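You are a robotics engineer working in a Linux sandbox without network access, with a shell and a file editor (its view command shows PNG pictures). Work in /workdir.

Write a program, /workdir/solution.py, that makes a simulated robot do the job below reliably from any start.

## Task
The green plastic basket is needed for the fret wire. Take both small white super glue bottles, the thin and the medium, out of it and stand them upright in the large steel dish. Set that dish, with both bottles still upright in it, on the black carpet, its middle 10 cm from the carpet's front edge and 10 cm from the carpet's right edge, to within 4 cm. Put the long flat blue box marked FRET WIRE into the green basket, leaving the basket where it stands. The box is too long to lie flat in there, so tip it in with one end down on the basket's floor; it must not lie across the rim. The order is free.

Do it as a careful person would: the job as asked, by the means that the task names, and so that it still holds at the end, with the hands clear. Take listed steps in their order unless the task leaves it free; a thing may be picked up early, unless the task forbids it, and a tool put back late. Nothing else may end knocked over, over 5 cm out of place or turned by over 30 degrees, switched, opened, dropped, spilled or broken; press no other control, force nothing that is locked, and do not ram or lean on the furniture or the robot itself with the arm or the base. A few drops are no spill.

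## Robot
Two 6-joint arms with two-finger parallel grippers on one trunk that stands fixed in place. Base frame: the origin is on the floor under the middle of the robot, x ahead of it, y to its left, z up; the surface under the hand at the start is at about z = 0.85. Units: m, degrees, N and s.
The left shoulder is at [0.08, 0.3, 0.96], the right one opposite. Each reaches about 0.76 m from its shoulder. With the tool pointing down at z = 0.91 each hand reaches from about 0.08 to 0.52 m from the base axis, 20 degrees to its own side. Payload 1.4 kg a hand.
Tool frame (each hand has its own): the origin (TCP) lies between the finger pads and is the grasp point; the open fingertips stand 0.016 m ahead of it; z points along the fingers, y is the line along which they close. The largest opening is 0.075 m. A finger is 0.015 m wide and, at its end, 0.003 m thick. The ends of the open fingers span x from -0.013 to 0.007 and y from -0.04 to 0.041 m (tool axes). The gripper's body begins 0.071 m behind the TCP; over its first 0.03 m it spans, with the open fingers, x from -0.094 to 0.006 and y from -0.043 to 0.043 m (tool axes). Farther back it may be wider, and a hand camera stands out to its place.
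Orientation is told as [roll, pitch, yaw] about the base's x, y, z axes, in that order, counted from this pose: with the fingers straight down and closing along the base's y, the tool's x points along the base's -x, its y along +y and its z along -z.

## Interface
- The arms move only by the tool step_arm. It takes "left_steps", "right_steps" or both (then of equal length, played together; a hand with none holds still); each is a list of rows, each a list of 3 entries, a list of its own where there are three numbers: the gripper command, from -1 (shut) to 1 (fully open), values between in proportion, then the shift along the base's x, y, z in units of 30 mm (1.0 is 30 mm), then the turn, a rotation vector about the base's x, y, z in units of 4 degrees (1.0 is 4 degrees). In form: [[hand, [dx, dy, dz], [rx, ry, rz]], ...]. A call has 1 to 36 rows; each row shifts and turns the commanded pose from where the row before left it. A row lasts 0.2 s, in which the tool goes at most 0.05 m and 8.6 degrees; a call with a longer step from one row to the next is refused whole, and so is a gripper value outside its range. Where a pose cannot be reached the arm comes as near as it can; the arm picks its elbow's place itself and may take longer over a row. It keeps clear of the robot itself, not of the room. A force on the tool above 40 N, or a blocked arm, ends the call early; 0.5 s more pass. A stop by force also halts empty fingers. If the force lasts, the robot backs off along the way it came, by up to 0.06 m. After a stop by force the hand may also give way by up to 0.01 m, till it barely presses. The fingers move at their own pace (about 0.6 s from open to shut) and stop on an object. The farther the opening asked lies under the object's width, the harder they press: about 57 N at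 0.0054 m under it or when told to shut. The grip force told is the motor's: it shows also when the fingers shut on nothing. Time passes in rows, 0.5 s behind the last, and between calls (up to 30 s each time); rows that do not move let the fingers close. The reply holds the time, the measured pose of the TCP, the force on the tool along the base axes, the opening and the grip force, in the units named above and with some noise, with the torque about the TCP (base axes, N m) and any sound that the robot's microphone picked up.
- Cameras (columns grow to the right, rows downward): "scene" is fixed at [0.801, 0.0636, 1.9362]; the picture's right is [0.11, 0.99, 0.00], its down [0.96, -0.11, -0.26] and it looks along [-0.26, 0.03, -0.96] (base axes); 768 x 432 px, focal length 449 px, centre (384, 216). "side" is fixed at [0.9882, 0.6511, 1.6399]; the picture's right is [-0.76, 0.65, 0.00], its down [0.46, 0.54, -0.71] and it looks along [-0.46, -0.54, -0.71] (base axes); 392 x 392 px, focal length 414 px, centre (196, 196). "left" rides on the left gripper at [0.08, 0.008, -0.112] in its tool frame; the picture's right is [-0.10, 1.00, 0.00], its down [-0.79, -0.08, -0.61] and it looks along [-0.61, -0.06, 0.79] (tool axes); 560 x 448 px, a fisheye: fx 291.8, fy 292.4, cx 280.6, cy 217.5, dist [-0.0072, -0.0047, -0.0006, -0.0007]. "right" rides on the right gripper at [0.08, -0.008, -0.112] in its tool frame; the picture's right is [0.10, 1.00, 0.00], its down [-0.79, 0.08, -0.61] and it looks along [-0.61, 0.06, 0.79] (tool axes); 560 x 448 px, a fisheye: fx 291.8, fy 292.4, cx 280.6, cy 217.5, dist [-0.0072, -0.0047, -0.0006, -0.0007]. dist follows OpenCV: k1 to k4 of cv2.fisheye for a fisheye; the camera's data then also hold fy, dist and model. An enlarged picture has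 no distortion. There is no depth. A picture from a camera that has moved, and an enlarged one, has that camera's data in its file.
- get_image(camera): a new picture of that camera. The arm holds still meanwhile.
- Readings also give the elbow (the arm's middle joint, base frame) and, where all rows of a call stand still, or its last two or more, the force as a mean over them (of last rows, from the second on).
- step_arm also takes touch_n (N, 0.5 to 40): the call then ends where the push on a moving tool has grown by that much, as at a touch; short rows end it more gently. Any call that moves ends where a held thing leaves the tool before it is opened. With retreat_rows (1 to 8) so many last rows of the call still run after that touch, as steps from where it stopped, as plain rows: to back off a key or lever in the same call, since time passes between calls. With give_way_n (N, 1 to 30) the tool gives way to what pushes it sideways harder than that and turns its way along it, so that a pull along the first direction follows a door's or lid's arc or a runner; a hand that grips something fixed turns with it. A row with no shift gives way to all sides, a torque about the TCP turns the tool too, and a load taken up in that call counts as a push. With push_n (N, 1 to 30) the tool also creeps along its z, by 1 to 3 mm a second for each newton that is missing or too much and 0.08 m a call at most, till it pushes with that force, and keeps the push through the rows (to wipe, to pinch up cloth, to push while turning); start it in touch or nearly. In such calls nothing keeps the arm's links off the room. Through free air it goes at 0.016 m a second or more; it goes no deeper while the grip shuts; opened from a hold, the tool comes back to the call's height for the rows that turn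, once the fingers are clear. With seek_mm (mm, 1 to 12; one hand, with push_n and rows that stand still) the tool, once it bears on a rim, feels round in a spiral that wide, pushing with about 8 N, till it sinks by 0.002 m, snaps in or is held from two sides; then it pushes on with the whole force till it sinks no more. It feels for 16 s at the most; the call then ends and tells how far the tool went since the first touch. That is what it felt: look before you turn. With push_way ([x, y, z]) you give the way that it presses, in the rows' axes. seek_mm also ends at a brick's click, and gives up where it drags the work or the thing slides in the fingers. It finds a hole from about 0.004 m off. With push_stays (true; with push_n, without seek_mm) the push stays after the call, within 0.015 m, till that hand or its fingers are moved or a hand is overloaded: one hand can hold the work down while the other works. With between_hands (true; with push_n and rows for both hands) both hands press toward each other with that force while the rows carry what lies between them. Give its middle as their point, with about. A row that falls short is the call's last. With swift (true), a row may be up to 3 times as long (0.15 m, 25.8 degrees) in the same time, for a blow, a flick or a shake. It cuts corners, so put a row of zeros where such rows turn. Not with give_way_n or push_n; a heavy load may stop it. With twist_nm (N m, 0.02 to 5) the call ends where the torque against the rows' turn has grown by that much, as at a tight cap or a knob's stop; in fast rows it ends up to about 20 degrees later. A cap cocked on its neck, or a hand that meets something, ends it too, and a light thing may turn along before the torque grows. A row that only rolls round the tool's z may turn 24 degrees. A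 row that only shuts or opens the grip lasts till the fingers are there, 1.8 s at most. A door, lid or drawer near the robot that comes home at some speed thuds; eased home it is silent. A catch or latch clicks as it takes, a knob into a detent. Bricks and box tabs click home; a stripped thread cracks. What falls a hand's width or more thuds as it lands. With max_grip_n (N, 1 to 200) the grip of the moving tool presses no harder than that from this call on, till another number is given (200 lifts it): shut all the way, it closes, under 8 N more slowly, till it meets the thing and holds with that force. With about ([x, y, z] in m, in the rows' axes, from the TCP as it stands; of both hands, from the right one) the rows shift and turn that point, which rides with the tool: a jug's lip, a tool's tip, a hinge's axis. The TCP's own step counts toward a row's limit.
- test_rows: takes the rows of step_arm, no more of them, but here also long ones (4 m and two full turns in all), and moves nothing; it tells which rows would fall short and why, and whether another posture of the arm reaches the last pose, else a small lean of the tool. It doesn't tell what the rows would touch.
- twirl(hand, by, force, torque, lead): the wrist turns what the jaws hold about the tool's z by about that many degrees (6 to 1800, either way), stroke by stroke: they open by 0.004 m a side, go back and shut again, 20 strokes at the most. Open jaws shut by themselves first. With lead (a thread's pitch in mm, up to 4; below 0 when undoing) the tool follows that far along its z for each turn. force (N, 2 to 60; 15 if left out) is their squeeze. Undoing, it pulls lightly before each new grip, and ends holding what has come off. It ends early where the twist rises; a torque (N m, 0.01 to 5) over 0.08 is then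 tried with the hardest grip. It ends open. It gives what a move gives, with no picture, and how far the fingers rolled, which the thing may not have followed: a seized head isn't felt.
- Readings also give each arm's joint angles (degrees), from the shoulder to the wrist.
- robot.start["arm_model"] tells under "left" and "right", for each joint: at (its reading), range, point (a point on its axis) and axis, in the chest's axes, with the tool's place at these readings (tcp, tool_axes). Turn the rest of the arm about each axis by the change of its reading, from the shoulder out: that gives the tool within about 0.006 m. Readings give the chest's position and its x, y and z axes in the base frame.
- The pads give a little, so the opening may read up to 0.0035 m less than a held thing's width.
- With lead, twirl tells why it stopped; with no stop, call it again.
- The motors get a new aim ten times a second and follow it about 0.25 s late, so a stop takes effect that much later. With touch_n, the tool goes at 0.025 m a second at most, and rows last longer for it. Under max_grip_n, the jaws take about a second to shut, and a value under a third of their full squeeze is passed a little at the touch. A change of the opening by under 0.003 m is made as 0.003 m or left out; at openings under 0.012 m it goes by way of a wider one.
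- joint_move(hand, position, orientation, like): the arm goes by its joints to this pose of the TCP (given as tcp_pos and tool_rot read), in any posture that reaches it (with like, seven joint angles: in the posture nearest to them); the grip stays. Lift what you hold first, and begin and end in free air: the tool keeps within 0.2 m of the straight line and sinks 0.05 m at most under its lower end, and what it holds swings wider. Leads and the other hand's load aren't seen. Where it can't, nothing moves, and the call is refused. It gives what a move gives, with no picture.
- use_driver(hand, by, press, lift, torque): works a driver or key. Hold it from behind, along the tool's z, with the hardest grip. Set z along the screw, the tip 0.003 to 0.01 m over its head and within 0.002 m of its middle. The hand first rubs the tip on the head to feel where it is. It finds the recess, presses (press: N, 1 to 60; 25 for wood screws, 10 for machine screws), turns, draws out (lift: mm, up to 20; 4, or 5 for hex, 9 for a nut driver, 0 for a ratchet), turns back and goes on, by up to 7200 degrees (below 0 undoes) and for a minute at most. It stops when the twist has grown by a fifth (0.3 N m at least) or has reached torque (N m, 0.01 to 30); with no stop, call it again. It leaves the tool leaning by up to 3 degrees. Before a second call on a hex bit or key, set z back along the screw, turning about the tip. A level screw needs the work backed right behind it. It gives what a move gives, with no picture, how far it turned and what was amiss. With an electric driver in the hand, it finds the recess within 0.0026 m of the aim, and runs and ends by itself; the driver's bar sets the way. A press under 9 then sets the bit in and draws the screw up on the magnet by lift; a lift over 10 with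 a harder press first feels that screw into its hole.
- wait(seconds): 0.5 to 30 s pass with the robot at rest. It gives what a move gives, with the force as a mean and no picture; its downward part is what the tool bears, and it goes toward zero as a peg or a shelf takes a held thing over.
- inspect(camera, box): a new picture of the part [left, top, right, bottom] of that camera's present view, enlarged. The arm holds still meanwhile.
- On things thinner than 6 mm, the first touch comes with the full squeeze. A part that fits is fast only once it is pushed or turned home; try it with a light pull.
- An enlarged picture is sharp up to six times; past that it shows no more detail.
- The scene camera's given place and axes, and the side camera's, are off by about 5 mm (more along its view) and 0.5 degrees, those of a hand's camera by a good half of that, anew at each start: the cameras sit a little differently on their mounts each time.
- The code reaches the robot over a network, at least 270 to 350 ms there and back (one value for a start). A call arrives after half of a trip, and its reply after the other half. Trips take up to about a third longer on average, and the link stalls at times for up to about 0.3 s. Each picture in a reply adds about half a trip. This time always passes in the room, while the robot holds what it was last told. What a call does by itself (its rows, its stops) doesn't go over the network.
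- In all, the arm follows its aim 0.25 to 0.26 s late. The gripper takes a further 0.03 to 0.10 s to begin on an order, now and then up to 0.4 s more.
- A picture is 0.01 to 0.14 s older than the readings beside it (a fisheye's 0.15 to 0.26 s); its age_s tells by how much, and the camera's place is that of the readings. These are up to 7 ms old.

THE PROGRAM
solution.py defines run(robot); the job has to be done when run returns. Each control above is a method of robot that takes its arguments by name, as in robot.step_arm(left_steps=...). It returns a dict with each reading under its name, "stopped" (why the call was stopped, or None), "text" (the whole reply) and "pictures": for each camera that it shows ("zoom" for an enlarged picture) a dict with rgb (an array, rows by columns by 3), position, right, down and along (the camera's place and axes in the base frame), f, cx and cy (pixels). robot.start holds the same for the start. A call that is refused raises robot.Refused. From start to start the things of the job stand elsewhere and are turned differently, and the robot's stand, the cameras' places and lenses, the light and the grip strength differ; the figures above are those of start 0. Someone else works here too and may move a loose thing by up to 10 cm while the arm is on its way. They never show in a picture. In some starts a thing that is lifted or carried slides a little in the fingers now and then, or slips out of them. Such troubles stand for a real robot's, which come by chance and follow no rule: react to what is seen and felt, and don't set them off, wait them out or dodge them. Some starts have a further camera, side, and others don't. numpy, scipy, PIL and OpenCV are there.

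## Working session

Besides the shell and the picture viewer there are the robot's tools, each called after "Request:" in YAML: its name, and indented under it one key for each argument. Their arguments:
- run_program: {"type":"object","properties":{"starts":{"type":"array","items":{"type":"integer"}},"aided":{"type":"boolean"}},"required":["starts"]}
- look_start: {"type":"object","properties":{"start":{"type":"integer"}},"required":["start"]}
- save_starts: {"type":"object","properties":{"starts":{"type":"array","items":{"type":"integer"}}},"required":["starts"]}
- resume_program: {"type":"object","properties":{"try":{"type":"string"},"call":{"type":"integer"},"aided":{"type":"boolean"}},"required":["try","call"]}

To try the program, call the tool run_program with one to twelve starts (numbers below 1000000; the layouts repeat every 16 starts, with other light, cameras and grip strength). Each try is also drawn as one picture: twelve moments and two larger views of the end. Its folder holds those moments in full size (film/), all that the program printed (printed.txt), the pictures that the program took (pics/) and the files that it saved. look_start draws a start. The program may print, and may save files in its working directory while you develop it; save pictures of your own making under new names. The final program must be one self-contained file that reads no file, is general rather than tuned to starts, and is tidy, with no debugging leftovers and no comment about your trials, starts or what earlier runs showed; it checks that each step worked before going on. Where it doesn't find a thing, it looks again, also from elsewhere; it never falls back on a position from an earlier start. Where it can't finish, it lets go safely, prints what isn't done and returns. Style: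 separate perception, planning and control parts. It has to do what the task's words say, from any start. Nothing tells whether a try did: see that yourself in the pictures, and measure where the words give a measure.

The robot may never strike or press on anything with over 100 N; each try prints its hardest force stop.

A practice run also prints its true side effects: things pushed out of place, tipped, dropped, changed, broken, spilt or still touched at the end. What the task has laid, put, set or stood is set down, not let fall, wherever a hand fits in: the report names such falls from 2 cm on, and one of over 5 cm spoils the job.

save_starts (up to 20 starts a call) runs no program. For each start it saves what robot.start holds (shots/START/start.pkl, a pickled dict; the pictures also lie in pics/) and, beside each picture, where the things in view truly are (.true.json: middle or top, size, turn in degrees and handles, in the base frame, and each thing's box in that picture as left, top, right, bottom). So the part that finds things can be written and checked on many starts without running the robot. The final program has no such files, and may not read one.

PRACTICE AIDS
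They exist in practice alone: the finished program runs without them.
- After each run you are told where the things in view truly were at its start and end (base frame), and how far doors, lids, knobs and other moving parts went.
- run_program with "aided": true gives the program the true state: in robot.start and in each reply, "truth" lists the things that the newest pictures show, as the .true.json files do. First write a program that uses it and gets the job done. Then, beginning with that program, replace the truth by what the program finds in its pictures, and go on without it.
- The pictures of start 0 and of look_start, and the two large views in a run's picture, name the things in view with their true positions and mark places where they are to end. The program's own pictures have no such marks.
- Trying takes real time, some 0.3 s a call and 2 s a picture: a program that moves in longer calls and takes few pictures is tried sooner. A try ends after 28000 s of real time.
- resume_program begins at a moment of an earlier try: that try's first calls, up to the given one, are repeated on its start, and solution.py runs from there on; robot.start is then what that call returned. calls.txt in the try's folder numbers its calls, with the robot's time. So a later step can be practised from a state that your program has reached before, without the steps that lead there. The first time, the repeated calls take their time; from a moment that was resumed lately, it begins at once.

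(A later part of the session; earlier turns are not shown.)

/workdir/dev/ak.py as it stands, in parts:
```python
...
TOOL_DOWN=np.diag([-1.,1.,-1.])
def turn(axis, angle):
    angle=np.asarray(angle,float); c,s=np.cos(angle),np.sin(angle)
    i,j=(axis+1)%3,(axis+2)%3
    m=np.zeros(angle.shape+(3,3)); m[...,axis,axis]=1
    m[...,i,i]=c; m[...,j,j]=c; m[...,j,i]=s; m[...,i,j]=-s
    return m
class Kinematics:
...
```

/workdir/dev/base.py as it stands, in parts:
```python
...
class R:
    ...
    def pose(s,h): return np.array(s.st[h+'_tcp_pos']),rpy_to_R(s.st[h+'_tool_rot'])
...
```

Request:
run_program:
  starts: [7,12]

```text
start 7: the program ran to its end; ended at 219 s after 111 calls; force stops 0; side effects: none; picture: runs/005_start7/film.png
truly, at the start (base frame, m): thin super glue bottle middle [0.452, 0.011, 0.883], turned -90.0 degrees; parts dish top [0.511, -0.243, 0.864], turned 2.0 degrees; medium super glue bottle middle [0.452, -0.049, 0.883], turned -90.0 degrees; steel parts dish middle [0.511, -0.243, 0.871], turned 2.0 degrees; black bench carpet top [0.74, 0.1, 0.856], turned -90.0 degrees; fret wire box middle [0.388, 0.135, 0.857], turned -94.0 degrees; used battery box middle [0.452, -0.019, 0.885], turned -90.0 degrees; glue nozzle cap middle [0.452, -0.049, 0.938], turned -90.0 degrees; glue nozzle cap middle [0.452, 0.011, 0.94], turned -90.0 degrees
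truly, at the end (base frame, m): thin super glue bottle middle [0.452, 0.011, 0.883], turned -90.0 degrees; parts dish top [0.461, -0.168, 0.864], turned 2.0 degrees; medium super glue bottle middle [0.452, -0.049, 0.883], turned -90.0 degrees; steel parts dish middle [0.461, -0.168, 0.871], turned 2.0 degrees; black bench carpet top [0.74, 0.1, 0.856], turned -90.0 degrees; fret wire box middle [0.388, 0.135, 0.857], turned -94.0 degrees; used battery box middle [0.452, -0.019, 0.885], turned -90.0 degrees; cored solder wire middle [0.877, -0.299, 0.851], turned -87.0 degrees; grey jack lead middle [0.885, 0.505, 0.894]; soldering iron middle [0.935, -0.328, 0.889], turned -90.0 degrees; soldering iron cradle middle [0.935, -0.347, 0.873], turned -90.0 degrees; tip tinner tin middle [0.92, -0.51, 0.855], turned -90.0 degrees; braided pickup lead middle [0.873, 0.58, 0.889]; output jack socket middle [0.91, -0.593, 0.883], turned -90.0 degrees; electric guitar middle [0.776, 0.872, 0.883], turned -90.0 degrees; soldering block middle [0.91, -0.59, 0.862], turned -90.0 degrees
truly, parts that move: soldering station power key slides from 0 (shut) to 2 (open) mm: -0 at the start, -0 to -0 on the way, -0 at the end

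start 12: the program ran to its end; ended at 221 s after 111 calls; force stops 0; side effects: none; picture: runs/005_start12/film.png
truly, at the start (base frame, m): thin super glue bottle middle [0.502, -0.021, 0.883], turned -90.0 degrees; parts dish top [0.532, -0.298, 0.864], turned -40.0 degrees; medium super glue bottle middle [0.502, -0.081, 0.883], turned -90.0 degrees; steel parts dish middle [0.532, -0.298, 0.871], turned -40.0 degrees; black bench carpet top [0.79, 0.3, 0.856], turned -90.0 degrees; fret wire box middle [0.475, 0.324, 0.857], turned 171.0 degrees; used battery box middle [0.502, -0.051, 0.885], turned -90.0 degrees; glue nozzle cap middle [0.502, -0.081, 0.938], turned -90.0 degrees; glue nozzle cap middle [0.502, -0.021, 0.94], turned -90.0 degrees
truly, at the end (base frame, m): thin super glue bottle middle [0.502, -0.021, 0.883], turned -90.0 degrees; parts dish top [0.532, -0.298, 0.864], turned -40.0 degrees; medium super glue bottle middle [0.502, -0.081, 0.883], turned -90.0 degrees; steel parts dish middle [0.532, -0.298, 0.871], turned -40.0 degrees; black bench carpet top [0.79, 0.3, 0.856], turned -90.0 degrees; fret wire box middle [0.475, 0.324, 0.857], turned 171.0 degrees; used battery box middle [0.502, -0.051, 0.885], turned -90.0 degrees; output jack socket middle [0.96, -0.393, 0.883], turned -90.0 degrees; soldering block middle [0.96, -0.39, 0.862], turned -90.0 degrees; tip tinner tin middle [0.97, -0.31, 0.855], turned -90.0 degrees; glue nozzle cap middle [0.502, -0.081, 0.938], turned -90.0 degrees; amplifier fuse middle [0.94, 0.21, 0.859], turned -20.0 degrees; test lead middle [1.005, 0.399, 0.863]; flux pen middle [1.028, -0.33, 0.856], turned -86.0 degrees; glue nozzle cap middle [0.502, -0.021, 0.94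], turned -90.0 degrees; single coil pickup middle [0.965, 0.154, 0.863], turned -82.0 degrees
```

```bash
cd /workdir/dev; python3 -c "import matplotlib" ; cat > t3.py <<'E'
import pickle,numpy as np
np.set_printoptions(precision=2,suppress=True,linewidth=200)
for run in('005_start7','005_start12'):
  L=pickle.load(open(f'../runs/{run}/log.pkl','rb'))
  for h in('left','right'):
    qc=np.degrees([l[h]['qc'] for l in L]); q=np.degrees([l[h]['q'] for l in L]); n=np.array([l['n'] for l in L])
    lag=qc-q; d=np.diff(qc,axis=0,prepend=qc[:1])
    print(run,h)
    for j in range(6):
        up=(n>1)&(d[:,j]>3); dn=(n>1)&(d[:,j]<-3)
        print(j,'up %.2f sd %.2f  down %.2f sd %.2f  min %.2f max %.2f'%(lag[up,j].mean(),lag[up,j].std(),lag[dn,j].mean(),lag[dn,j].std(),lag[:,j].min(),lag[:,j].max()))
    if run=='005_start7' and h=='right':
        for i in range(2,26): print(n[i],L[i]['hold'],d[i].round(1),lag[i],(q[i]-q[i-1]).round(1),L[i][h]['F'])
E
python3 t3.py
```

```text
005_start7 left
0 up 0.02 sd 0.13  down -0.35 sd 0.08  min -0.49 max 0.23
1 up 0.72 sd 0.16  down -0.38 sd 0.31  min -0.96 max 1.22
2 up 0.13 sd 0.32  down -0.51 sd 0.38  min -1.82 max 0.53
3 up 0.50 sd 0.34  down -0.12 sd 0.21  min -0.52 max 1.34
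4 up 0.38 sd 0.16  down -0.27 sd 0.20  min -0.68 max 0.82
5 up 0.32 sd 0.10  down -0.19 sd 0.10  min -0.40 max 0.56
005_start7 right
0 up 0.26 sd 0.10  down -0.20 sd 0.10  min -0.42 max 0.42
1 up 0.57 sd 0.19  down -0.83 sd 0.19  min -1.24 max 1.17
2 up 0.25 sd 0.14  down -0.56 sd 0.42  min -1.43 max 1.06
3 up 0.32 sd 0.29  down -0.24 sd 0.43  min -0.86 max 1.02
4 up 0.31 sd 0.19  down -0.40 sd 0.14  min -0.76 max 0.75
5 up 0.22 sd 0.11  down -0.30 sd 0.15  min -0.59 max 0.44
12 0 [  2.6   2.3   0.6   8.7   9.5 -24.9] [ 0.25  0.42  0.19 -0.05  0.45 -0.48] [  2.    1.5  -0.2   8.5   9.2 -24.4] [-1.1, 0.2, -0.8]
1 3 [0. 0. 0. 0. 0. 0.] [ 0.25  0.44  0.12  0.02  0.33 -0.27] [ 0.  -0.   0.1 -0.1  0.1 -0.2] [-2.6, -0.2, -0.9]
1 0 [-0.5 -0.5  0.5 -0.5  0.5 -0.5] [-0.11 -0.04  0.55 -0.39  0.53 -0.17] [-0.1 -0.   0.1 -0.1  0.3 -0.6] [2.0, -0.4, 2.3]
1 0 [-0.5 -0.5  0.5 -0.5  0.5 -0.5] [-0.28 -0.49  0.01 -0.01  0.45 -0.48] [-0.3 -0.1  1.  -0.9  0.6 -0.2] [3.1, 0.8, 0.9]
1 0 [-0.5 -0.5  0.5 -0.5  0.5 -0.5] [-0.28 -0.53 -0.14  0.02  0.67 -0.19] [-0.5 -0.5  0.6 -0.5  0.3 -0.8] [1.7, 0.5, -0.2]
1 0 [-0.5 -0.5  0.5 -0.5  0.5 -0.5] [-0.33 -0.61  0.23 -0.23  0.53 -0.43] [-0.5 -0.4  0.1 -0.2  0.6 -0.3] [4.5, 0.6, 1.1]
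1 0 [-0.5 -0.5  0.5 -0.5  0.5 -0.5] [-0.16 -0.9   0.61 -0.58  0.32 -0.39] [-0.7 -0.2  0.1 -0.2  0.7 -0.5] [0.4, 0.4, -0.1]
12 0 [-2.9  5.2  3.6 -2.5 -7.5 36.8] [-0.24  0.67  0.15 -0.24 -0.35  0.24] [-2.8  3.6  4.1 -2.8 -6.8 36.2] [-2.9, 0.9, 0.8]
20 0 [12.1 -0.6 -8.7 -2.3 -9.9 -4.7] [ 0.21 -0.12 -0.35 -0.21 -0.31  0.06] [11.7  0.2 -8.2 -2.3 -9.9 -4.5] [-6.6, -1.8, -4.7]
1 0 [-0.5  0.5  0.5 -0.5 -0.5 -0.5] [-0.23  0.37  0.03  0.03 -0.26 -0.13] [-0.1  0.   0.1 -0.7 -0.5 -0.3] [-3.4, -0.8, -0.6]
1 0 [-0.5  0.5  0.5 -0.5 -0.5 -0.5] [-0.06  0.87  0.12 -0.11 -0.45 -0.2 ] [-0.7 -0.   0.4 -0.4 -0.3 -0.4] [-0.3, 0.4, 1.3]
1 0 [-0.5  0.5  0.5 -0.5 -0.5 -0.5] [-0.12  0.91  0.02 -0.28 -0.54 -0.36] [-0.4  0.5  0.6 -0.3 -0.4 -0.3] [-4.0, -0.1, -0.4]
1 0 [-0.5  0.5  0.5 -0.5 -0.5 -0.5] [-0.05  0.69 -0.01 -0.28 -0.28 -0.28] [-0.6  0.7  0.5 -0.5 -0.8 -0.6] [0.6, 0.3, 1.2]
1 0 [-0.5  0.5  0.5 -0.5 -0.5 -0.5] [-0.04  0.77 -0.45  0.04 -0.38 -0.4 ] [-0.5  0.4  0.9 -0.8 -0.4 -0.4] [-7.0, -0.4, -3.2]
20 0 [ -8.   -3.9  -4.3  -7.9   5.  -17.3] [-0.07 -0.72 -0.72 -0.1   0.1  -0.37] [ -8.   -2.4  -4.   -7.8   4.5 -17.3] [-2.2, 0.6, -3.1]
1 3 [0. 0. 0. 0. 0. 0.] [-0.04 -0.75 -0.59 -0.2   0.08 -0.39] [-0.   0.  -0.1  0.1  0.   0. ] [0.3, 1.1, -1.7]
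12 0 [-2.  -6.9  5.6 17.5  1.1 37.8] [-0.13 -0.74  0.16  0.54  0.07  0.15] [-2.  -6.9  4.8 16.8  1.1 37.3] [3.9, 0.5, 0.9]
1 0 [ 0.5  0.5  0.5 -0.5 -0.5  0.5] [ 0.11 -0.24  0.13 -0.01 -0.1   0.08] [ 0.3 -0.   0.5  0.  -0.3  0.6] [6.4, -1.2, 3.4]
1 0 [ 0.5  0.5  0.5 -0.5 -0.5  0.5] [ 0.27  0.19  0.02 -0.1  -0.12  0.32] [ 0.3  0.1  0.6 -0.4 -0.5  0.3] [1.1, -0.8, 2.0]
1 0 [ 0.5  0.5  0.5 -0.5 -0.5  0.5] [ 0.21  0.71 -0.5   0.3  -0.21  0.25] [ 0.6 -0.   1.  -0.9 -0.4  0.6] [-1.3, -0.6, -0.8]
1 0 [ 0.5  0.5  0.5 -0.5 -0.5  0.5] [ 0.28  0.81  0.04 -0.29 -0.47  0.09] [ 0.4  0.4 -0.   0.1 -0.2  0.7] [-0.7, -1.0, 0.9]
1 0 [ 0.5  0.5  0.5 -0.5 -0.5  0.5] [ 0.28  0.64 -0.05 -0.14 -0.35  0.18] [ 0.5  0.7  0.6 -0.7 -0.6  0.4] [3.3, 0.6, 3.8]
20 0 [ 11.1  -2.4  -1.1   2.5  18.3 -49.5] [ 0.27 -0.75 -0.06 -0.15  0.53 -0.21] [ 11.1  -1.   -1.1   2.5  17.5 -49.1] [-0.8, -0.4, -3.1]
12 0 [-2.6  3.7 -7.  -2.5 -1.3 12.6] [-0.42  0.67 -0.67 -0.17  0.07  0.44] [-1.9  2.2 -6.3 -2.5 -0.9 11.9] [-2.1, -0.4, -0.5]
005_start12 left
0 up 0.17 sd 0.12  down -0.31 sd 0.09  min -0.48 max 0.38
1 up 0.75 sd 0.22  down -0.72 sd 0.31  min -1.41 max 1.39
2 up 0.20 sd 0.23  down -0.44 sd 0.53  min -1.14 max 0.74
3 up 0.31 sd 0.28  down -0.24 sd 0.21  min -0.73 max 0.89
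4 up 0.44 sd 0.11  down -0.35 sd 0.26  min -0.70 max 0.78
5 up 0.36 sd 0.11  down -0.28 sd 0.09  min -0.56 max 0.61
005_start12 right
0 up 0.27 sd 0.05  down -0.24 sd 0.10  min -0.50 max 0.39
1 up 0.48 sd 0.15  down -0.92 sd 0.44  min -1.51 max 1.11
2 up 0.24 sd 0.35  down -0.40 sd 0.39  min -1.19 max 0.95
3 up 0.39 sd 0.35  down -0.19 sd 0.28  min -0.61 max 1.08
4 up 0.36 sd 0.12  down -0.36 sd 0.20  min -0.73 max 0.95
5 up 0.17 sd 0.13  down -0.33 sd 0.11  min -0.59 max 0.44Traceback (most recent call last):
  File "<string>", line 1, in <module>
    import matplotlib
ModuleNotFoundError: No module named 'matplotlib'
```

```bash
cd /workdir/dev; cat > t4.py <<'E'
import pickle,numpy as np
from scipy.optimize import least_squares
from ak import *
np.set_printoptions(precision=2,suppress=True,linewidth=200)
st=pickle.load(open('../shots/7/start.pkl','rb'))
def fwd(K,q):
    pitch=q[1]+q[2]+q[3]-np.pi
    r=K.offset+K.upper*np.sin(q[1])+K.fore*np.sin(q[1]+q[2])-K.neck*np.sin(pitch)
    z=K.upper*np.cos(q[1])+K.fore*np.cos(q[1]+q[2])-K.neck*np.cos(pitch)
    rot=turn(2,q[0])@turn(1,pitch)@turn(0,q[4])@turn(2,q[5])@TOOL_DOWN
    return K.base+[r*np.cos(q[0]),r*np.sin(q[0]),z]-rot@K.wrist,rot
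for run in('005_start7','005_start12'):
  L=pickle.load(open(f'../runs/{run}/log.pkl','rb'))
  for h in('left','right'):
    K=Kinematics(st['arm_model'][h],np.array(st['chest position']))
    qc=np.degrees([l[h]['qc'] for l in L]); q=np.degrees([l[h]['q'] for l in L]); qr=np.array([l[h]['qr'] for l in L])[:,[0,1,3,4,5,6]]
    s=np.array([-1,1,1,1,1,1]) if h=='left' else np.array([1,1,1,1,-1,-1])
    dd=q-qr*s; print(run,h,'ik-read sd',dd.std(0))
    def pred(x):
        o=[]
        for i in range(1,len(q)): o.append(np.clip(q[i-1],qc[i]-x[6:]-x[:6],qc[i]-x[6:]+x[:6]))
        return np.array(o)
    x=least_squares(lambda x:(pred(x)-q[1:]).ravel(),np.r_[np.full(6,.4),np.zeros(6)]).x
    P=pred(x); print(' band',x[:6],'off',x[6:],'res',(P-q[1:]).std(0))
    e=np.array([fwd(K,np.radians(a))[0]-fwd(K,np.radians(b))[0] for a,b in zip(P,q[1:])])*1000
    e0=np.array([fwd(K,np.radians(a))[0]-fwd(K,np.radians(b))[0] for a,b in zip(qc,q)])*1000
    n=np.array([l['n'] for l in L])[1:]
    print(' pos res sd',e.std(0),'big',e[n>1].std(0),'max',abs(e).max(0),' raw sd',e0.std(0),abs(e0).max(0))
    r=P-q[1:]; print(np.corrcoef(r.T)[1:4,1:4].round(2).tolist())
E
python3 t4.py
```

```text
005_start7 left ik-read sd [0.03 0.06 0.09 0.07 0.05 0.04]
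 band [0.15 0.61 0.43 0.31 0.36 0.22] off [-0.14  0.03 -0.35  0.23  0.02  0.07] res [0.12 0.21 0.36 0.27 0.19 0.13]
 pos res sd [0.91 0.9  2.24] big [0.87 1.   2.41] max [3.65 2.77 5.92]  raw sd [1.68 2.   6.18] [ 4.27  5.1  13.75]
[[1.0, -0.48, 0.54], [-0.48, 1.0, -0.67], [0.54, -0.67, 1.0]]
005_start7 right ik-read sd [0.04 0.05 0.09 0.08 0.05 0.04]
 band [0.23 0.74 0.28 0.2  0.36 0.24] off [ 0.04 -0.07 -0.11  0.06 -0.04 -0.05] res [0.09 0.22 0.38 0.31 0.17 0.13]
 pos res sd [0.84 0.7  1.9 ] big [0.96 0.64 2.4 ] max [2.35 2.67 8.69]  raw sd [1.79 2.05 6.89] [ 4.33  4.84 14.76]
[[1.0, -0.61, 0.56], [-0.61, 1.0, -0.75], [0.56, -0.75, 1.0]]
005_start12 left ik-read sd [0.03 0.06 0.11 0.08 0.06 0.04]
 band [0.21 0.73 0.39 0.19 0.33 0.29] off [-0.08 -0.01 -0.2   0.07  0.03  0.03] res [0.12 0.23 0.31 0.28 0.2  0.13]
 pos res sd [0.84 0.91 2.15] big [1.02 0.94 2.53] max [3.21 2.19 6.9 ]  raw sd [1.58 2.4  6.37] [ 4.2   5.32 14.  ]
[[1.0, -0.56, 0.7], [-0.56, 1.0, -0.62], [0.7, -0.62, 1.0]]
005_start12 right ik-read sd [0.04 0.05 0.09 0.08 0.05 0.04]
 band [0.25 0.74 0.32 0.32 0.31 0.26] off [ 0.01 -0.16 -0.11  0.17 -0.01 -0.04] res [0.09 0.25 0.34 0.26 0.19 0.14]
 pos res sd [0.8  0.74 1.84] big [0.85 0.69 2.23] max [2.34 2.49 6.89]  raw sd [1.62 2.08 7.03] [ 4.69  3.97 14.96]
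[[1.0, -0.66, 0.59], [-0.66, 1.0, -0.72], [0.59, -0.72, 1.0]]
```

```bash
cd /workdir
mkdir -p dev/parts; cd dev/parts; cat > a_common.py <<'E'
"""Move two glue bottles from a basket into a dish, set the dish on the carpet and
tip the fret wire box into the basket.

The file has five parts: geometry, perception, planning, control and the job itself.
Lengths are in metres and angles in radians unless a name says otherwise.
"""
from dataclasses import dataclass, replace

import cv2
import numpy as np
from scipy import ndimage
from scipy.spatial.transform import Rotation

# ======================================================================================
# Geometry: poses and the shapes of the things and of the hand
# ======================================================================================

BENCH_Z = 0.85
CARPET_THICKNESS = 0.006
GOAL_FROM_EDGES = 0.10
UP = np.array([0.0, 0.0, 1.0])
TOOL_DOWN = np.diag([-1.0, 1.0, -1.0])
FULL_OPENING = 0.075
DEG = np.pi / 180
X, Y, Z = 0, 1, 2


def turn(axis, angle):
    """Rotation matrices about one of the coordinate axes."""
    angle = np.asarray(angle, float)
    i, j = (axis + 1) % 3, (axis + 2) % 3
    rot = np.zeros(angle.shape + (3, 3))
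    rot[..., axis, axis] = 1
    rot[..., i, i] = rot[..., j, j] = np.cos(angle)
    rot[..., j, i] = np.sin(angle)
    rot[..., i, j] = -np.sin(angle)
    return rot


def spin(vector):
    """The rotation matrix of a rotation vector."""
    return Rotation.from_rotvec(vector).as_matrix()


def spin_of(rot):
    """The rotation vector of a rotation matrix."""
    return Rotation.from_matrix(rot).as_rotvec()


def vec(x, y, z=0.0):
    """Stack coordinates, which may be arrays, into points."""
    return np.stack(np.broadcast_arrays(x, y, z), -1).astype(float)


def length(vectors):
    return np.linalg.norm(vectors, axis=-1)


def wrapped(angle, period=2 * np.pi):
    return (angle + period / 2) % period - period / 2


class Pose:
    """A place and an orientation, or a whole array of them."""

    def __init__(self, pos=(0.0, 0.0, 0.0), rot=np.eye(3)):
        pos, rot = np.asarray(pos, float), np.asarray(rot, float)
        shape = np.broadcast_shapes(pos.shape[:-1], rot.shape[:-2])
        self.pos = np.broadcast_to(pos, shape + (3,))
        self.rot = np.broadcast_to(rot, shape + (3, 3))

    def __getitem__(self, index):
        return Pose(self.pos[index], self.rot[index])

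    def __matmul__(self, other):
        return Pose(self.pos + (self.rot @ other.pos[..., None])[..., 0], self.rot @ other.rot)

    def inverse(self):
        back = np.swapaxes(self.rot, -1, -2)
        return Pose(-(back @ self.pos[..., None])[..., 0], back)

    def place(self, points):
        """Points given in this frame, told in the outer frame."""
        return points @ np.swapaxes(self.rot, -1, -2) + self.pos[..., None, :]

    def shifted(self, by):
        return Pose(self.pos + by, self.rot)

    def backed(self, distance):
        """Drawn back along its own z axis."""
        return self.shifted(-distance * self.rot[..., Z])

    @property
    def yaw(self):
        return np.arctan2(self.rot[..., Y, X], self.rot[..., X, X])


def line(*stops):
    """Closely spaced poses along straight lines through the given poses."""
    pos, rot = [stops[0].pos[None]], [stops[0].rot[None]]
    for a, b in zip(stops, stops[1:]):
        swing = spin_of(b.rot @ a.rot.T)
        count = int(max(length(b.pos - a.pos) / 0.008, length(swing) / (3 * DEG))) + 1
        share = np.linspace(0, 1, count + 1)[1:, None]
        pos.append(a.pos + share * (b.pos - a.pos))
        rot.append(spin(share * swing) @ a.rot)
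    return Pose(np.concatenate(pos), np.concatenate(rot))


def both(a, b):
    """Signed distance to the overlap of two regions that meet at right angles."""
    return np.hypot(np.maximum(a, 0), np.maximum(b, 0)) + np.minimum(np.maximum(a, b), 0)


def ring(radius, z, count):
    angle = np.arange(count) * 2 * np.pi / count
    return vec(radius * np.cos(angle), radius * np.sin(angle), z)


def grid(*axes):
    """Every combination of the given values, as one flat array for each axis."""
    return [values.ravel() for values in np.meshgrid(*axes, indexing="ij")]


def balls(points, radius):
    """Rows of x, y, z and radius: the form in which moving shapes are tested."""
    return np.column_stack([points, np.broadcast_to(radius, len(points))])


@dataclass(eq=False)
class Thing:
    """A loose thing. Its frame lies in the middle of its underside, z up, x lengthwise."""

    pose: Pose

    @property
    def xy(self):
        return self.pose.pos[:2]

    def distance(self, points):
        """Signed distance from points in the base frame to the thing's surface."""
        local = (points - self.pose.pos) @ self.pose.rot
        return self.local_distance(local[..., X], local[..., Y], local[..., Z])


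class Basket(Thing):
    NAME = "basket"
    LENGTH, WIDTH, HEIGHT, WALL, FLOOR, CORNER = 0.13, 0.10, 0.07, 0.003, 0.004, 0.008

    def local_distance(self, x, y, z):
        outside = both(abs(x) - self.LENGTH / 2, abs(y) - self.WIDTH / 2)
        wall = both(abs(outside + self.WALL / 2) - self.WALL / 2, z - self.HEIGHT)
        return np.minimum(wall, both(outside, z - self.FLOOR))


class Dish(Thing):
    NAME = "dish"
    RIM_RADIUS, FOOT_RADIUS, HEIGHT, WALL, FLOOR = 0.074, 0.064, 0.042, 0.005, 0.014
    BALLS = np.vstack([balls(ring(RIM_RADIUS - 0.004, HEIGHT - 0.004, 28), 0.004),
                       balls(ring(FOOT_RADIUS - 0.004, 0.004, 20), 0.004)])

    @classmethod
    def wall_radius(cls, z):
        """Radius of the middle of the flared wall."""
        return cls.FOOT_RADIUS + (cls.RIM_RADIUS - cls.FOOT_RADIUS) * z / cls.HEIGHT - cls.WALL / 2

    def local_distance(self, x, y, z):
        radius = np.hypot(x, y)
        across = abs(radius - self.wall_radius(np.minimum(z, self.HEIGHT))) - self.WALL / 2
        return np.minimum(both(across, z - self.HEIGHT), both(radius - self.FOOT_RADIUS, z - self.FLOOR))


class Bottle(Thing):
    NAME = "bottle"
    RADIUS, HEIGHT = 0.014, 0.112
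    STAGES = ((0.014, 0.0, 0.059), (0.0095, 0.059, 0.075), (0.004, 0.075, 0.112))
    BALLS = np.vstack([balls(ring(0.011, 0.003, 8), 0.003),
                       balls(vec(0, 0, [0.014, 0.03, 0.046]), 0.014),
                       balls(vec(0, 0, [0.066, 0.083, 0.096, 0.108]), [0.0095, 0.005, 0.004, 0.004])])

    @property
    def upright(self):
        return self.pose.rot[Z, Z] > np.cos(20 * DEG)

    def local_distance(self, x, y, z):
        radius = np.hypot(x, y)
        return np.min([both(radius - r, np.maximum(low - z, z - high)) for r, low, high in self.STAGES], 0)


class Box(Thing):
    NAME = "box"
    LENGTH, WIDTH, HEIGHT = 0.16, 0.05, 0.014
    BALLS = balls(vec(*grid(np.linspace(-0.077, 0.077, 12), [-0.022, 0, 0.022], [0.003, 0.011])), 0.003)

    def local_distance(self, x, y, z):
        outside = both(abs(x) - self.LENGTH / 2, abs(y) - self.WIDTH / 2)
        return both(outside, abs(z - self.HEIGHT / 2) - self.HEIGHT / 2)


@dataclass
class Carpet:
    """The carpet's front right corner; x runs back along its right edge, y along its front."""

    pose: Pose

    @property
    def goal(self):
        return self.pose.place(vec([GOAL_FROM_EDGES], GOAL_FROM_EDGES))[0]

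    def depth(self, points):
        """How far points lie inside the carpet's edges; negative beside it."""
        local = (points - self.pose.pos) @ self.pose.rot
        return -both(-local[..., X], -local[..., Y])

    def ground(self, points):
        """Height of the bench or the carpet under points."""
        return BENCH_Z + CARPET_THICKNESS * (self.depth(points) > 0)


class Hand:
    """The gripper's shape in the tool frame."""

    TIP = 0.016
    FINGER_LENGTH = 0.105
    FRONT_EDGE = 0.007

    @staticmethod
    def back_edge(from_tip):
        return -0.003 - 0.63 * from_tip - 6.0 * np.maximum(from_tip - 0.06, 0) ** 2 * 2

    @staticmethod
    def thickness(from_tip):
        return 0.003 + 0.18 * from_tip

    @classmethod
    def fingers(cls, opening):
        rows = []
        for from_tip in (0.0015, 0.008, 0.016, 0.026, 0.037, 0.05, 0.065, 0.082, 0.098):
            radius = cls.thickness(from_tip) / 2
            back, front = cls.back_edge(from_tip) + radius, cls.FRONT_EDGE - radius
            x = np.linspace(back, front, int((front - back) / 0.016) + 2)
            for side in (-1, 1):
                rows.append(balls(vec(x, side * (opening / 2 + radius), cls.TIP - from_tip), radius))
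        return np.vstack(rows)

    @classmethod
    def shape(cls, opening):
        palm = vec(*grid(np.linspace(-0.082, -0.006, 5), np.linspace(-0.033, 0.033, 5), [-0.083]))
        motor = vec(-0.044, 0, [-0.115, -0.145, -0.175])
        stalk = vec(np.linspace(0.0, 0.07, 6), 0, np.linspace(-0.135, -0.126, 6))
        camera = vec([0.088], 0, -0.122)
        return np.vstack([cls.fingers(opening), balls(palm, 0.013), balls(motor, 0.034),
                          balls(stalk, 0.011), balls(camera, 0.024)])


E
cat > c_planning.py <<'E'
# ======================================================================================
# Planning: kinematics, clearance, grasps and paths
# ======================================================================================

BOTTLE_OPENING, DISH_OPENING, BOX_OPENING, BOX_RELEASE_OPENING = 0.048, 0.036, 0.075, 0.06
DISH_FLARE = 15 * DEG
DISH_CARRY_HEIGHT = 0.022
STANDOFF = 0.085


class Kinematics:
    """Closed-form kinematics of one arm, measured off the robot's arm model.

    The six angles are heading, shoulder, elbow bend, wrist pitch, wrist yaw and roll.
    """

    LEAST_BEND = 12 * DEG

    def __init__(self, model, chest):
        moving = [i for i, (low, high) in enumerate(model["range"]) if high > low]
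        at, ranges = np.radians(model["at"])[moving], np.radians(model["range"])[moving]
        point, axis = np.array(model["point"])[moving] + chest, np.array(model["axis"])[moving]
        tool = Pose(np.array(model["tcp"]) + chest, np.array(model["tool_axes"]).T)
        wrist = point[5] + axis[5] * ((point[4] - point[5]) @ axis[5])
        self.base = np.array([point[0, X], point[0, Y], point[1, Z]])
        self.offset, self.upper = length(point[1] - self.base), length(point[2] - point[1])
        self.fore, self.neck = length(point[3] - point[2]), length(wrist - point[3])
        self.wrist = tool.rot.T @ (wrist - tool.pos)
        back = -tool.rot[:, Z]
        sense = np.sign([axis[0, Z], 1, 1, 1, axis[4] @ np.cross(axis[3], back), axis[5] @ back])
        self.limits = np.sort(self.joints(tool)[:, None] + sense[:, None] * (ranges - at[:, None]))
        self.limits[2, 0] = self.LEAST_BEND

    def joints(self, tool):
        """Joint angles for tool poses; a pose out of reach gets a negative elbow bend."""
        wrist = tool.pos + tool.rot @ self.wrist - self.base
        heading = np.arctan2(wrist[..., Y], wrist[..., X])
        rot = turn(Z, -heading) @ tool.rot @ TOOL_DOWN
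        pitch = np.arctan2(rot[..., X, Z], rot[..., Z, Z])
        yaw = np.arcsin(np.clip(-rot[..., Y, Z], -1, 1))
        roll = np.arctan2(rot[..., Y, X], rot[..., Y, Y])
        out = length(wrist[..., :2]) - self.offset + self.neck * np.sin(pitch)
        up = wrist[..., Z] + self.neck * np.cos(pitch)
        cosine = (out**2 + up**2 - self.upper**2 - self.fore**2) / (2 * self.upper * self.fore)
        bend = np.arccos(np.clip(cosine, -1, 1)) - np.maximum(cosine - 1, 0)
        shoulder = np.arctan2(out, up) - np.arctan2(self.fore * np.sin(bend), self.upper + self.fore * np.cos(bend))
        return np.stack([heading, shoulder, bend, np.pi + pitch - shoulder - bend, yaw, roll], -1)

    def tool(self, joints):
        heading, shoulder, bend, nod, yaw, roll = np.moveaxis(joints, -1, 0)
        pitch = shoulder + bend + nod - np.pi
        out = self.upper * np.sin(shoulder) + self.fore * np.sin(shoulder + bend) - self.neck * np.sin(pitch)
        up = self.upper * np.cos(shoulder) + self.fore * np.cos(shoulder + bend) - self.neck * np.cos(pitch)
        rot = turn(Z, heading) @ turn(Y, pitch) @ turn(X, yaw) @ turn(Z, roll) @ TOOL_DOWN
        wrist = vec((out + self.offset) * np.cos(heading), (out + self.offset) * np.sin(heading), up)
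        return Pose(self.base + wrist - rot @ self.wrist, rot)

    def spare(self, joints):
        """The angle by which the tightest joint stays inside its range."""
        return np.minimum(joints - self.limits[:, 0], self.limits[:, 1] - joints).min(-1)

    def reach(self, *tools):
        """The least spare angle over several poses, or several arrays of poses."""
        return np.min(np.broadcast_arrays(*[self.spare(self.joints(tool)) for tool in tools]), 0)

    @property
    def parked(self):
        """Joint angles that swing the arm aside, out of the scene camera's way."""
        return np.radians([np.sign(self.base[Y]) * 80, 5, 85, 65, 0, 0])


@dataclass
class Room:
    """What a moving hand has to keep clear of."""

    carpet: Carpet
    things: list

    def without(self, *things):
        return Room(self.carpet, [thing for thing in self.things if thing not in things])

    def clearance(self, poses, shape, ground=True):
        """Least gap between a shape of balls at each pose and the things and the ground."""
        points = poses.place(shape[:, :3])
        gap = points[..., Z] - self.carpet.ground(points) if ground else np.full(points.shape[:-1], 1.0)
        for thing in self.things:
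            near = (abs(points - thing.pose.pos) < 0.16).all(-1)
            gap[near] = np.minimum(gap[near], thing.distance(points[near]))
        return (gap - shape[:, 3]).min(-1)


def in_hand(thing, grip):
    """The balls of a held thing in the tool frame; grip is the tool's pose on the thing."""
    return balls(grip.inverse().place(thing.BALLS[:, :3]), thing.BALLS[:, 3])


def merit(gap, spare, good_gap=0.012):
    """Rates poses from 0 (ample room and joint range) downward."""
    return np.minimum(gap / good_gap - 1, 0) * 2 + np.minimum(spare / (14 * DEG) - 1, 0)


def rate(kin, room, shape, *tools, ground=True):
    """Merit of arrays of tool poses that belong together; minus infinity if one is impossible."""
    spare = kin.reach(*tools)
    rating = np.full(spare.shape, -np.inf)
    able = spare > 3 * DEG
    if able.any():
        gap = np.min([room.clearance(tool[able], shape, ground) for tool in tools], 0)
        rating[able] = np.where(gap > 0, merit(gap, spare[able]), -np.inf)
    return rating


def joint_line(*stops):
    """Closely spaced joint angles along straight lines through the given ones."""
    parts = [stops[0][None]]
    for a, b in zip(stops, stops[1:]):
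        parts.append(np.linspace(a, b, int(abs(b - a).max() / (1.5 * DEG)) + 2)[1:])
    return np.concatenate(parts)


def free_path(kin, room, shape, start, end):
    """The lowest joint path from start to end that stays clear of everything, or None."""
    def lifted(joints, height):
        tool = kin.tool(joints)
        straight = kin.joints(line(tool, tool.shifted(height * UP)))
        straight = straight[:max(1, np.argmax(np.append(kin.spare(straight), -1) < 2 * DEG))]
        missing = tool.pos[Z] + height - kin.tool(straight[-1]).pos[Z]
        swung = straight[-1] - [0, missing / length(tool.pos - kin.base), 0, 0, 0, 0]
        return np.concatenate([straight, joint_line(straight[-1], swung)[1:]])

    ends = kin.tool(np.array([start, end]))
    end_gaps = room.clearance(ends, shape)
    heights = (0, 0.02, 0.04, 0.07, 0.11, 0.16)
    for first, last in sorted(zip(*grid(heights, heights)), key=sum):
        rise, fall = lifted(start, first), lifted(end, last)[::-1]
        path = np.concatenate([rise, joint_line(rise[-1], fall[0])[1:-1], fall])
        tools = kin.tool(path)
        from_ends = length(tools.pos[:, None] - ends.pos)
        needed = np.minimum(0.025, (end_gaps - 0.004 + 0.2 * from_ends).min(-1))
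        if (room.clearance(tools, shape) > needed).all():
            return path
    return None


@dataclass
class Transfer:
    """One arm takes a thing by a grip (the tool's pose on the thing) and sets it at a goal."""

    side: str
    grip: Pose
    goal: Pose
    merit: float
    route: Pose = None


# ---- bottles -------------------------------------------------------------------------

def bottle_grip(heading, pitch):
    return Pose(0.04 * UP, turn(Z, heading) @ turn(Y, -pitch) @ TOOL_DOWN)


def bottle_lift(room, bottle):
    """How far the bottle has to rise to clear the walls round it."""
    walls = [thing.pose.pos[Z] + thing.HEIGHT for thing in room.things
             if isinstance(thing, (Basket, Dish)) and length(thing.xy - bottle.xy) < 0.1]
    return max(walls + [bottle.pose.pos[Z] + 0.02]) + 0.018 - bottle.pose.pos[Z]


def bottle_hover(tool):
    """Where the held bottle waits, above the dish's rim, before it is set down."""
    return tool.backed(0.02).shifted(0.04 * UP)


def bottle_goals(kin, room, dish, grip, keep_free):
    """Rate places and headings for standing the bottle in the dish; returns the best."""
    around, heading = grid(np.arange(0, 360, 20) * DEG, np.arange(0, 360, 15) * DEG)
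    spots = dish.pose.pos + vec(0.029 * np.cos(around), 0.029 * np.sin(around), Dish.FLOOR)
    goals = Pose(spots, turn(Z, heading))
    tools = goals @ grip
    rating = rate(kin, room, Hand.shape(BOTTLE_OPENING), tools, bottle_hover(tools), tools.backed(STANDOFF))
    gap = room.without(dish).clearance(goals, Bottle.BALLS, ground=False)
    rating += np.where(gap > 0.006, np.minimum(gap / 0.026 - 1, 0) * 2, -np.inf)
    if keep_free is not None:
        gap = (length(goals.place(Bottle.BALLS[:, :3])[:, :, None] - keep_free[:, :3])
               - Bottle.BALLS[:, 3, None] - keep_free[:, 3]).min((1, 2))
        rating += np.minimum(gap / 0.022 - 1, 0) * 2
    best = rating.argmax()
    return goals[best], rating[best]


def plan_bottle(arms, room, bottle, dish, keep_free):
    """The best way to stand a bottle in the dish, leaving the balls keep_free untouched."""
    others = room.without(bottle)
    shape = Hand.shape(BOTTLE_OPENING)
    plans = []
    for side, kin in arms.items():
        for pitch in np.arange(20, 61, 5) * DEG:
            grips = bottle_grip(np.arange(0, 360, 5) * DEG, pitch)
            tools = bottle.pose @ grips
            rating = rate(kin, others, shape, tools, tools.backed(STANDOFF / 2), tools.backed(STANDOFF),
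                          tools.shifted(bottle_lift(room, bottle) * UP))
            if np.isfinite(rating.max()):
                grip = grips[rating.argmax()]
                goal, goal_rating = bottle_goals(kin, others, dish, grip, keep_free)
                total = rating.max() + goal_rating - abs(pitch - 28 * DEG)
                plans.append(Transfer(side, grip, goal, total))
    return best_of(plans)


def best_of(plans):
    return max((plan for plan in plans if plan and np.isfinite(plan.merit)), key=lambda plan: plan.merit, default=None)


# ---- the dish ------------------------------------------------------------------------

DISH_TILTS = np.arange(0, 56, 5) * DEG
DISH_YAWS = np.arange(0, 360, 10) * DEG


def dish_grip(tilt, sense):
    """A pinch on the wall at the dish's +x side, tilted along the wall by tilt."""
    rot = turn(Y, DISH_FLARE) @ turn(Z, -sense * np.pi / 2) @ turn(Y, -tilt) @ TOOL_DOWN
    tip = rot @ np.array([Hand.FRONT_EDGE, 0, Hand.TIP])
    z = Dish.FLOOR + 0.005 - tip[Z]
    return Pose([Dish.wall_radius(z), 0, z], rot)


def dish_hover(tool):
    """Where the open fingers wait, above the rim, before and after holding the dish."""
    return tool.backed(0.035).shifted(0.03 * UP)


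def dish_stations(kin, room, grip, places):
    """Merit of gripping the dish at each place (rows), from each direction (columns)."""
    tools = Pose(places[:, None], turn(Z, DISH_YAWS)) @ grip
    return rate(kin, room, Hand.shape(DISH_OPENING), tools, dish_hover(tools), tools.shifted(0.03 * UP))


def dish_route(kin, room, grip, start, end):
    """Poses along which the dish travels low from start to end, round what is in the way."""
    shape = np.vstack([Hand.shape(Dish.WALL), in_hand(Dish, grip)])
    height = max(start.pos[Z], end.pos[Z], room.carpet.pose.pos[Z]) + DISH_CARRY_HEIGHT
    a, b = vec(*start.pos[:2], height), vec(*end.pos[:2], height)
    swing = wrapped(end.yaw - start.yaw)
    bows = vec(*grid(np.arange(-0.3, 0.31, 0.04), np.arange(-0.3, 0.31, 0.04)))
    bows = np.vstack([np.zeros(3), bows[np.argsort(length(bows))]])
    share = np.linspace(0, 1, 41)[:, None]
    for extra_swing in (0, 30 * DEG, -30 * DEG):
        bulge = 2 * share * (1 - share)
        places = a + share * (b - a) + bulge * bows[:, None]
        routes = Pose(places, turn(Z, (start.yaw + share * swing + 2 * bulge * extra_swing)[:, 0]))
        tools = routes @ grip
        for index in np.flatnonzero(kin.reach(tools).min(-1) > 2 * DEG)[:60]:
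            gaps = room.clearance(tools[index], shape, ground=False)
            from_ends = length(places[index][:, None] - [a, b])
            if (gaps > np.minimum(0.018, (gaps[[0, -1]] - 0.002 + 0.15 * from_ends).min(-1))).all():
                return routes[index]
    return None


def dish_hops(arms, room, starts, ends):
    """For every start and end place of the dish, the best arm, grip and directions.

    Returns the merits (starts by ends) and a function that gives, best first, the
    transfers for one pair. The grip of a transfer is told on a dish of yaw zero.
    """
    options = []
    for side, kin in arms.items():
        for tilt, sense in zip(*grid(DISH_TILTS, (-1, 1))):
            grip = dish_grip(tilt, sense)
            at_start = dish_stations(kin, room.pick, grip, starts)
            if np.isfinite(at_start).any():
                at_end = dish_stations(kin, room.place, grip, ends)
                options.append((side, grip, at_start - 1.5 * abs(tilt - 15 * DEG), at_end))
    return options


E
echo
```

```text
(no output)
```

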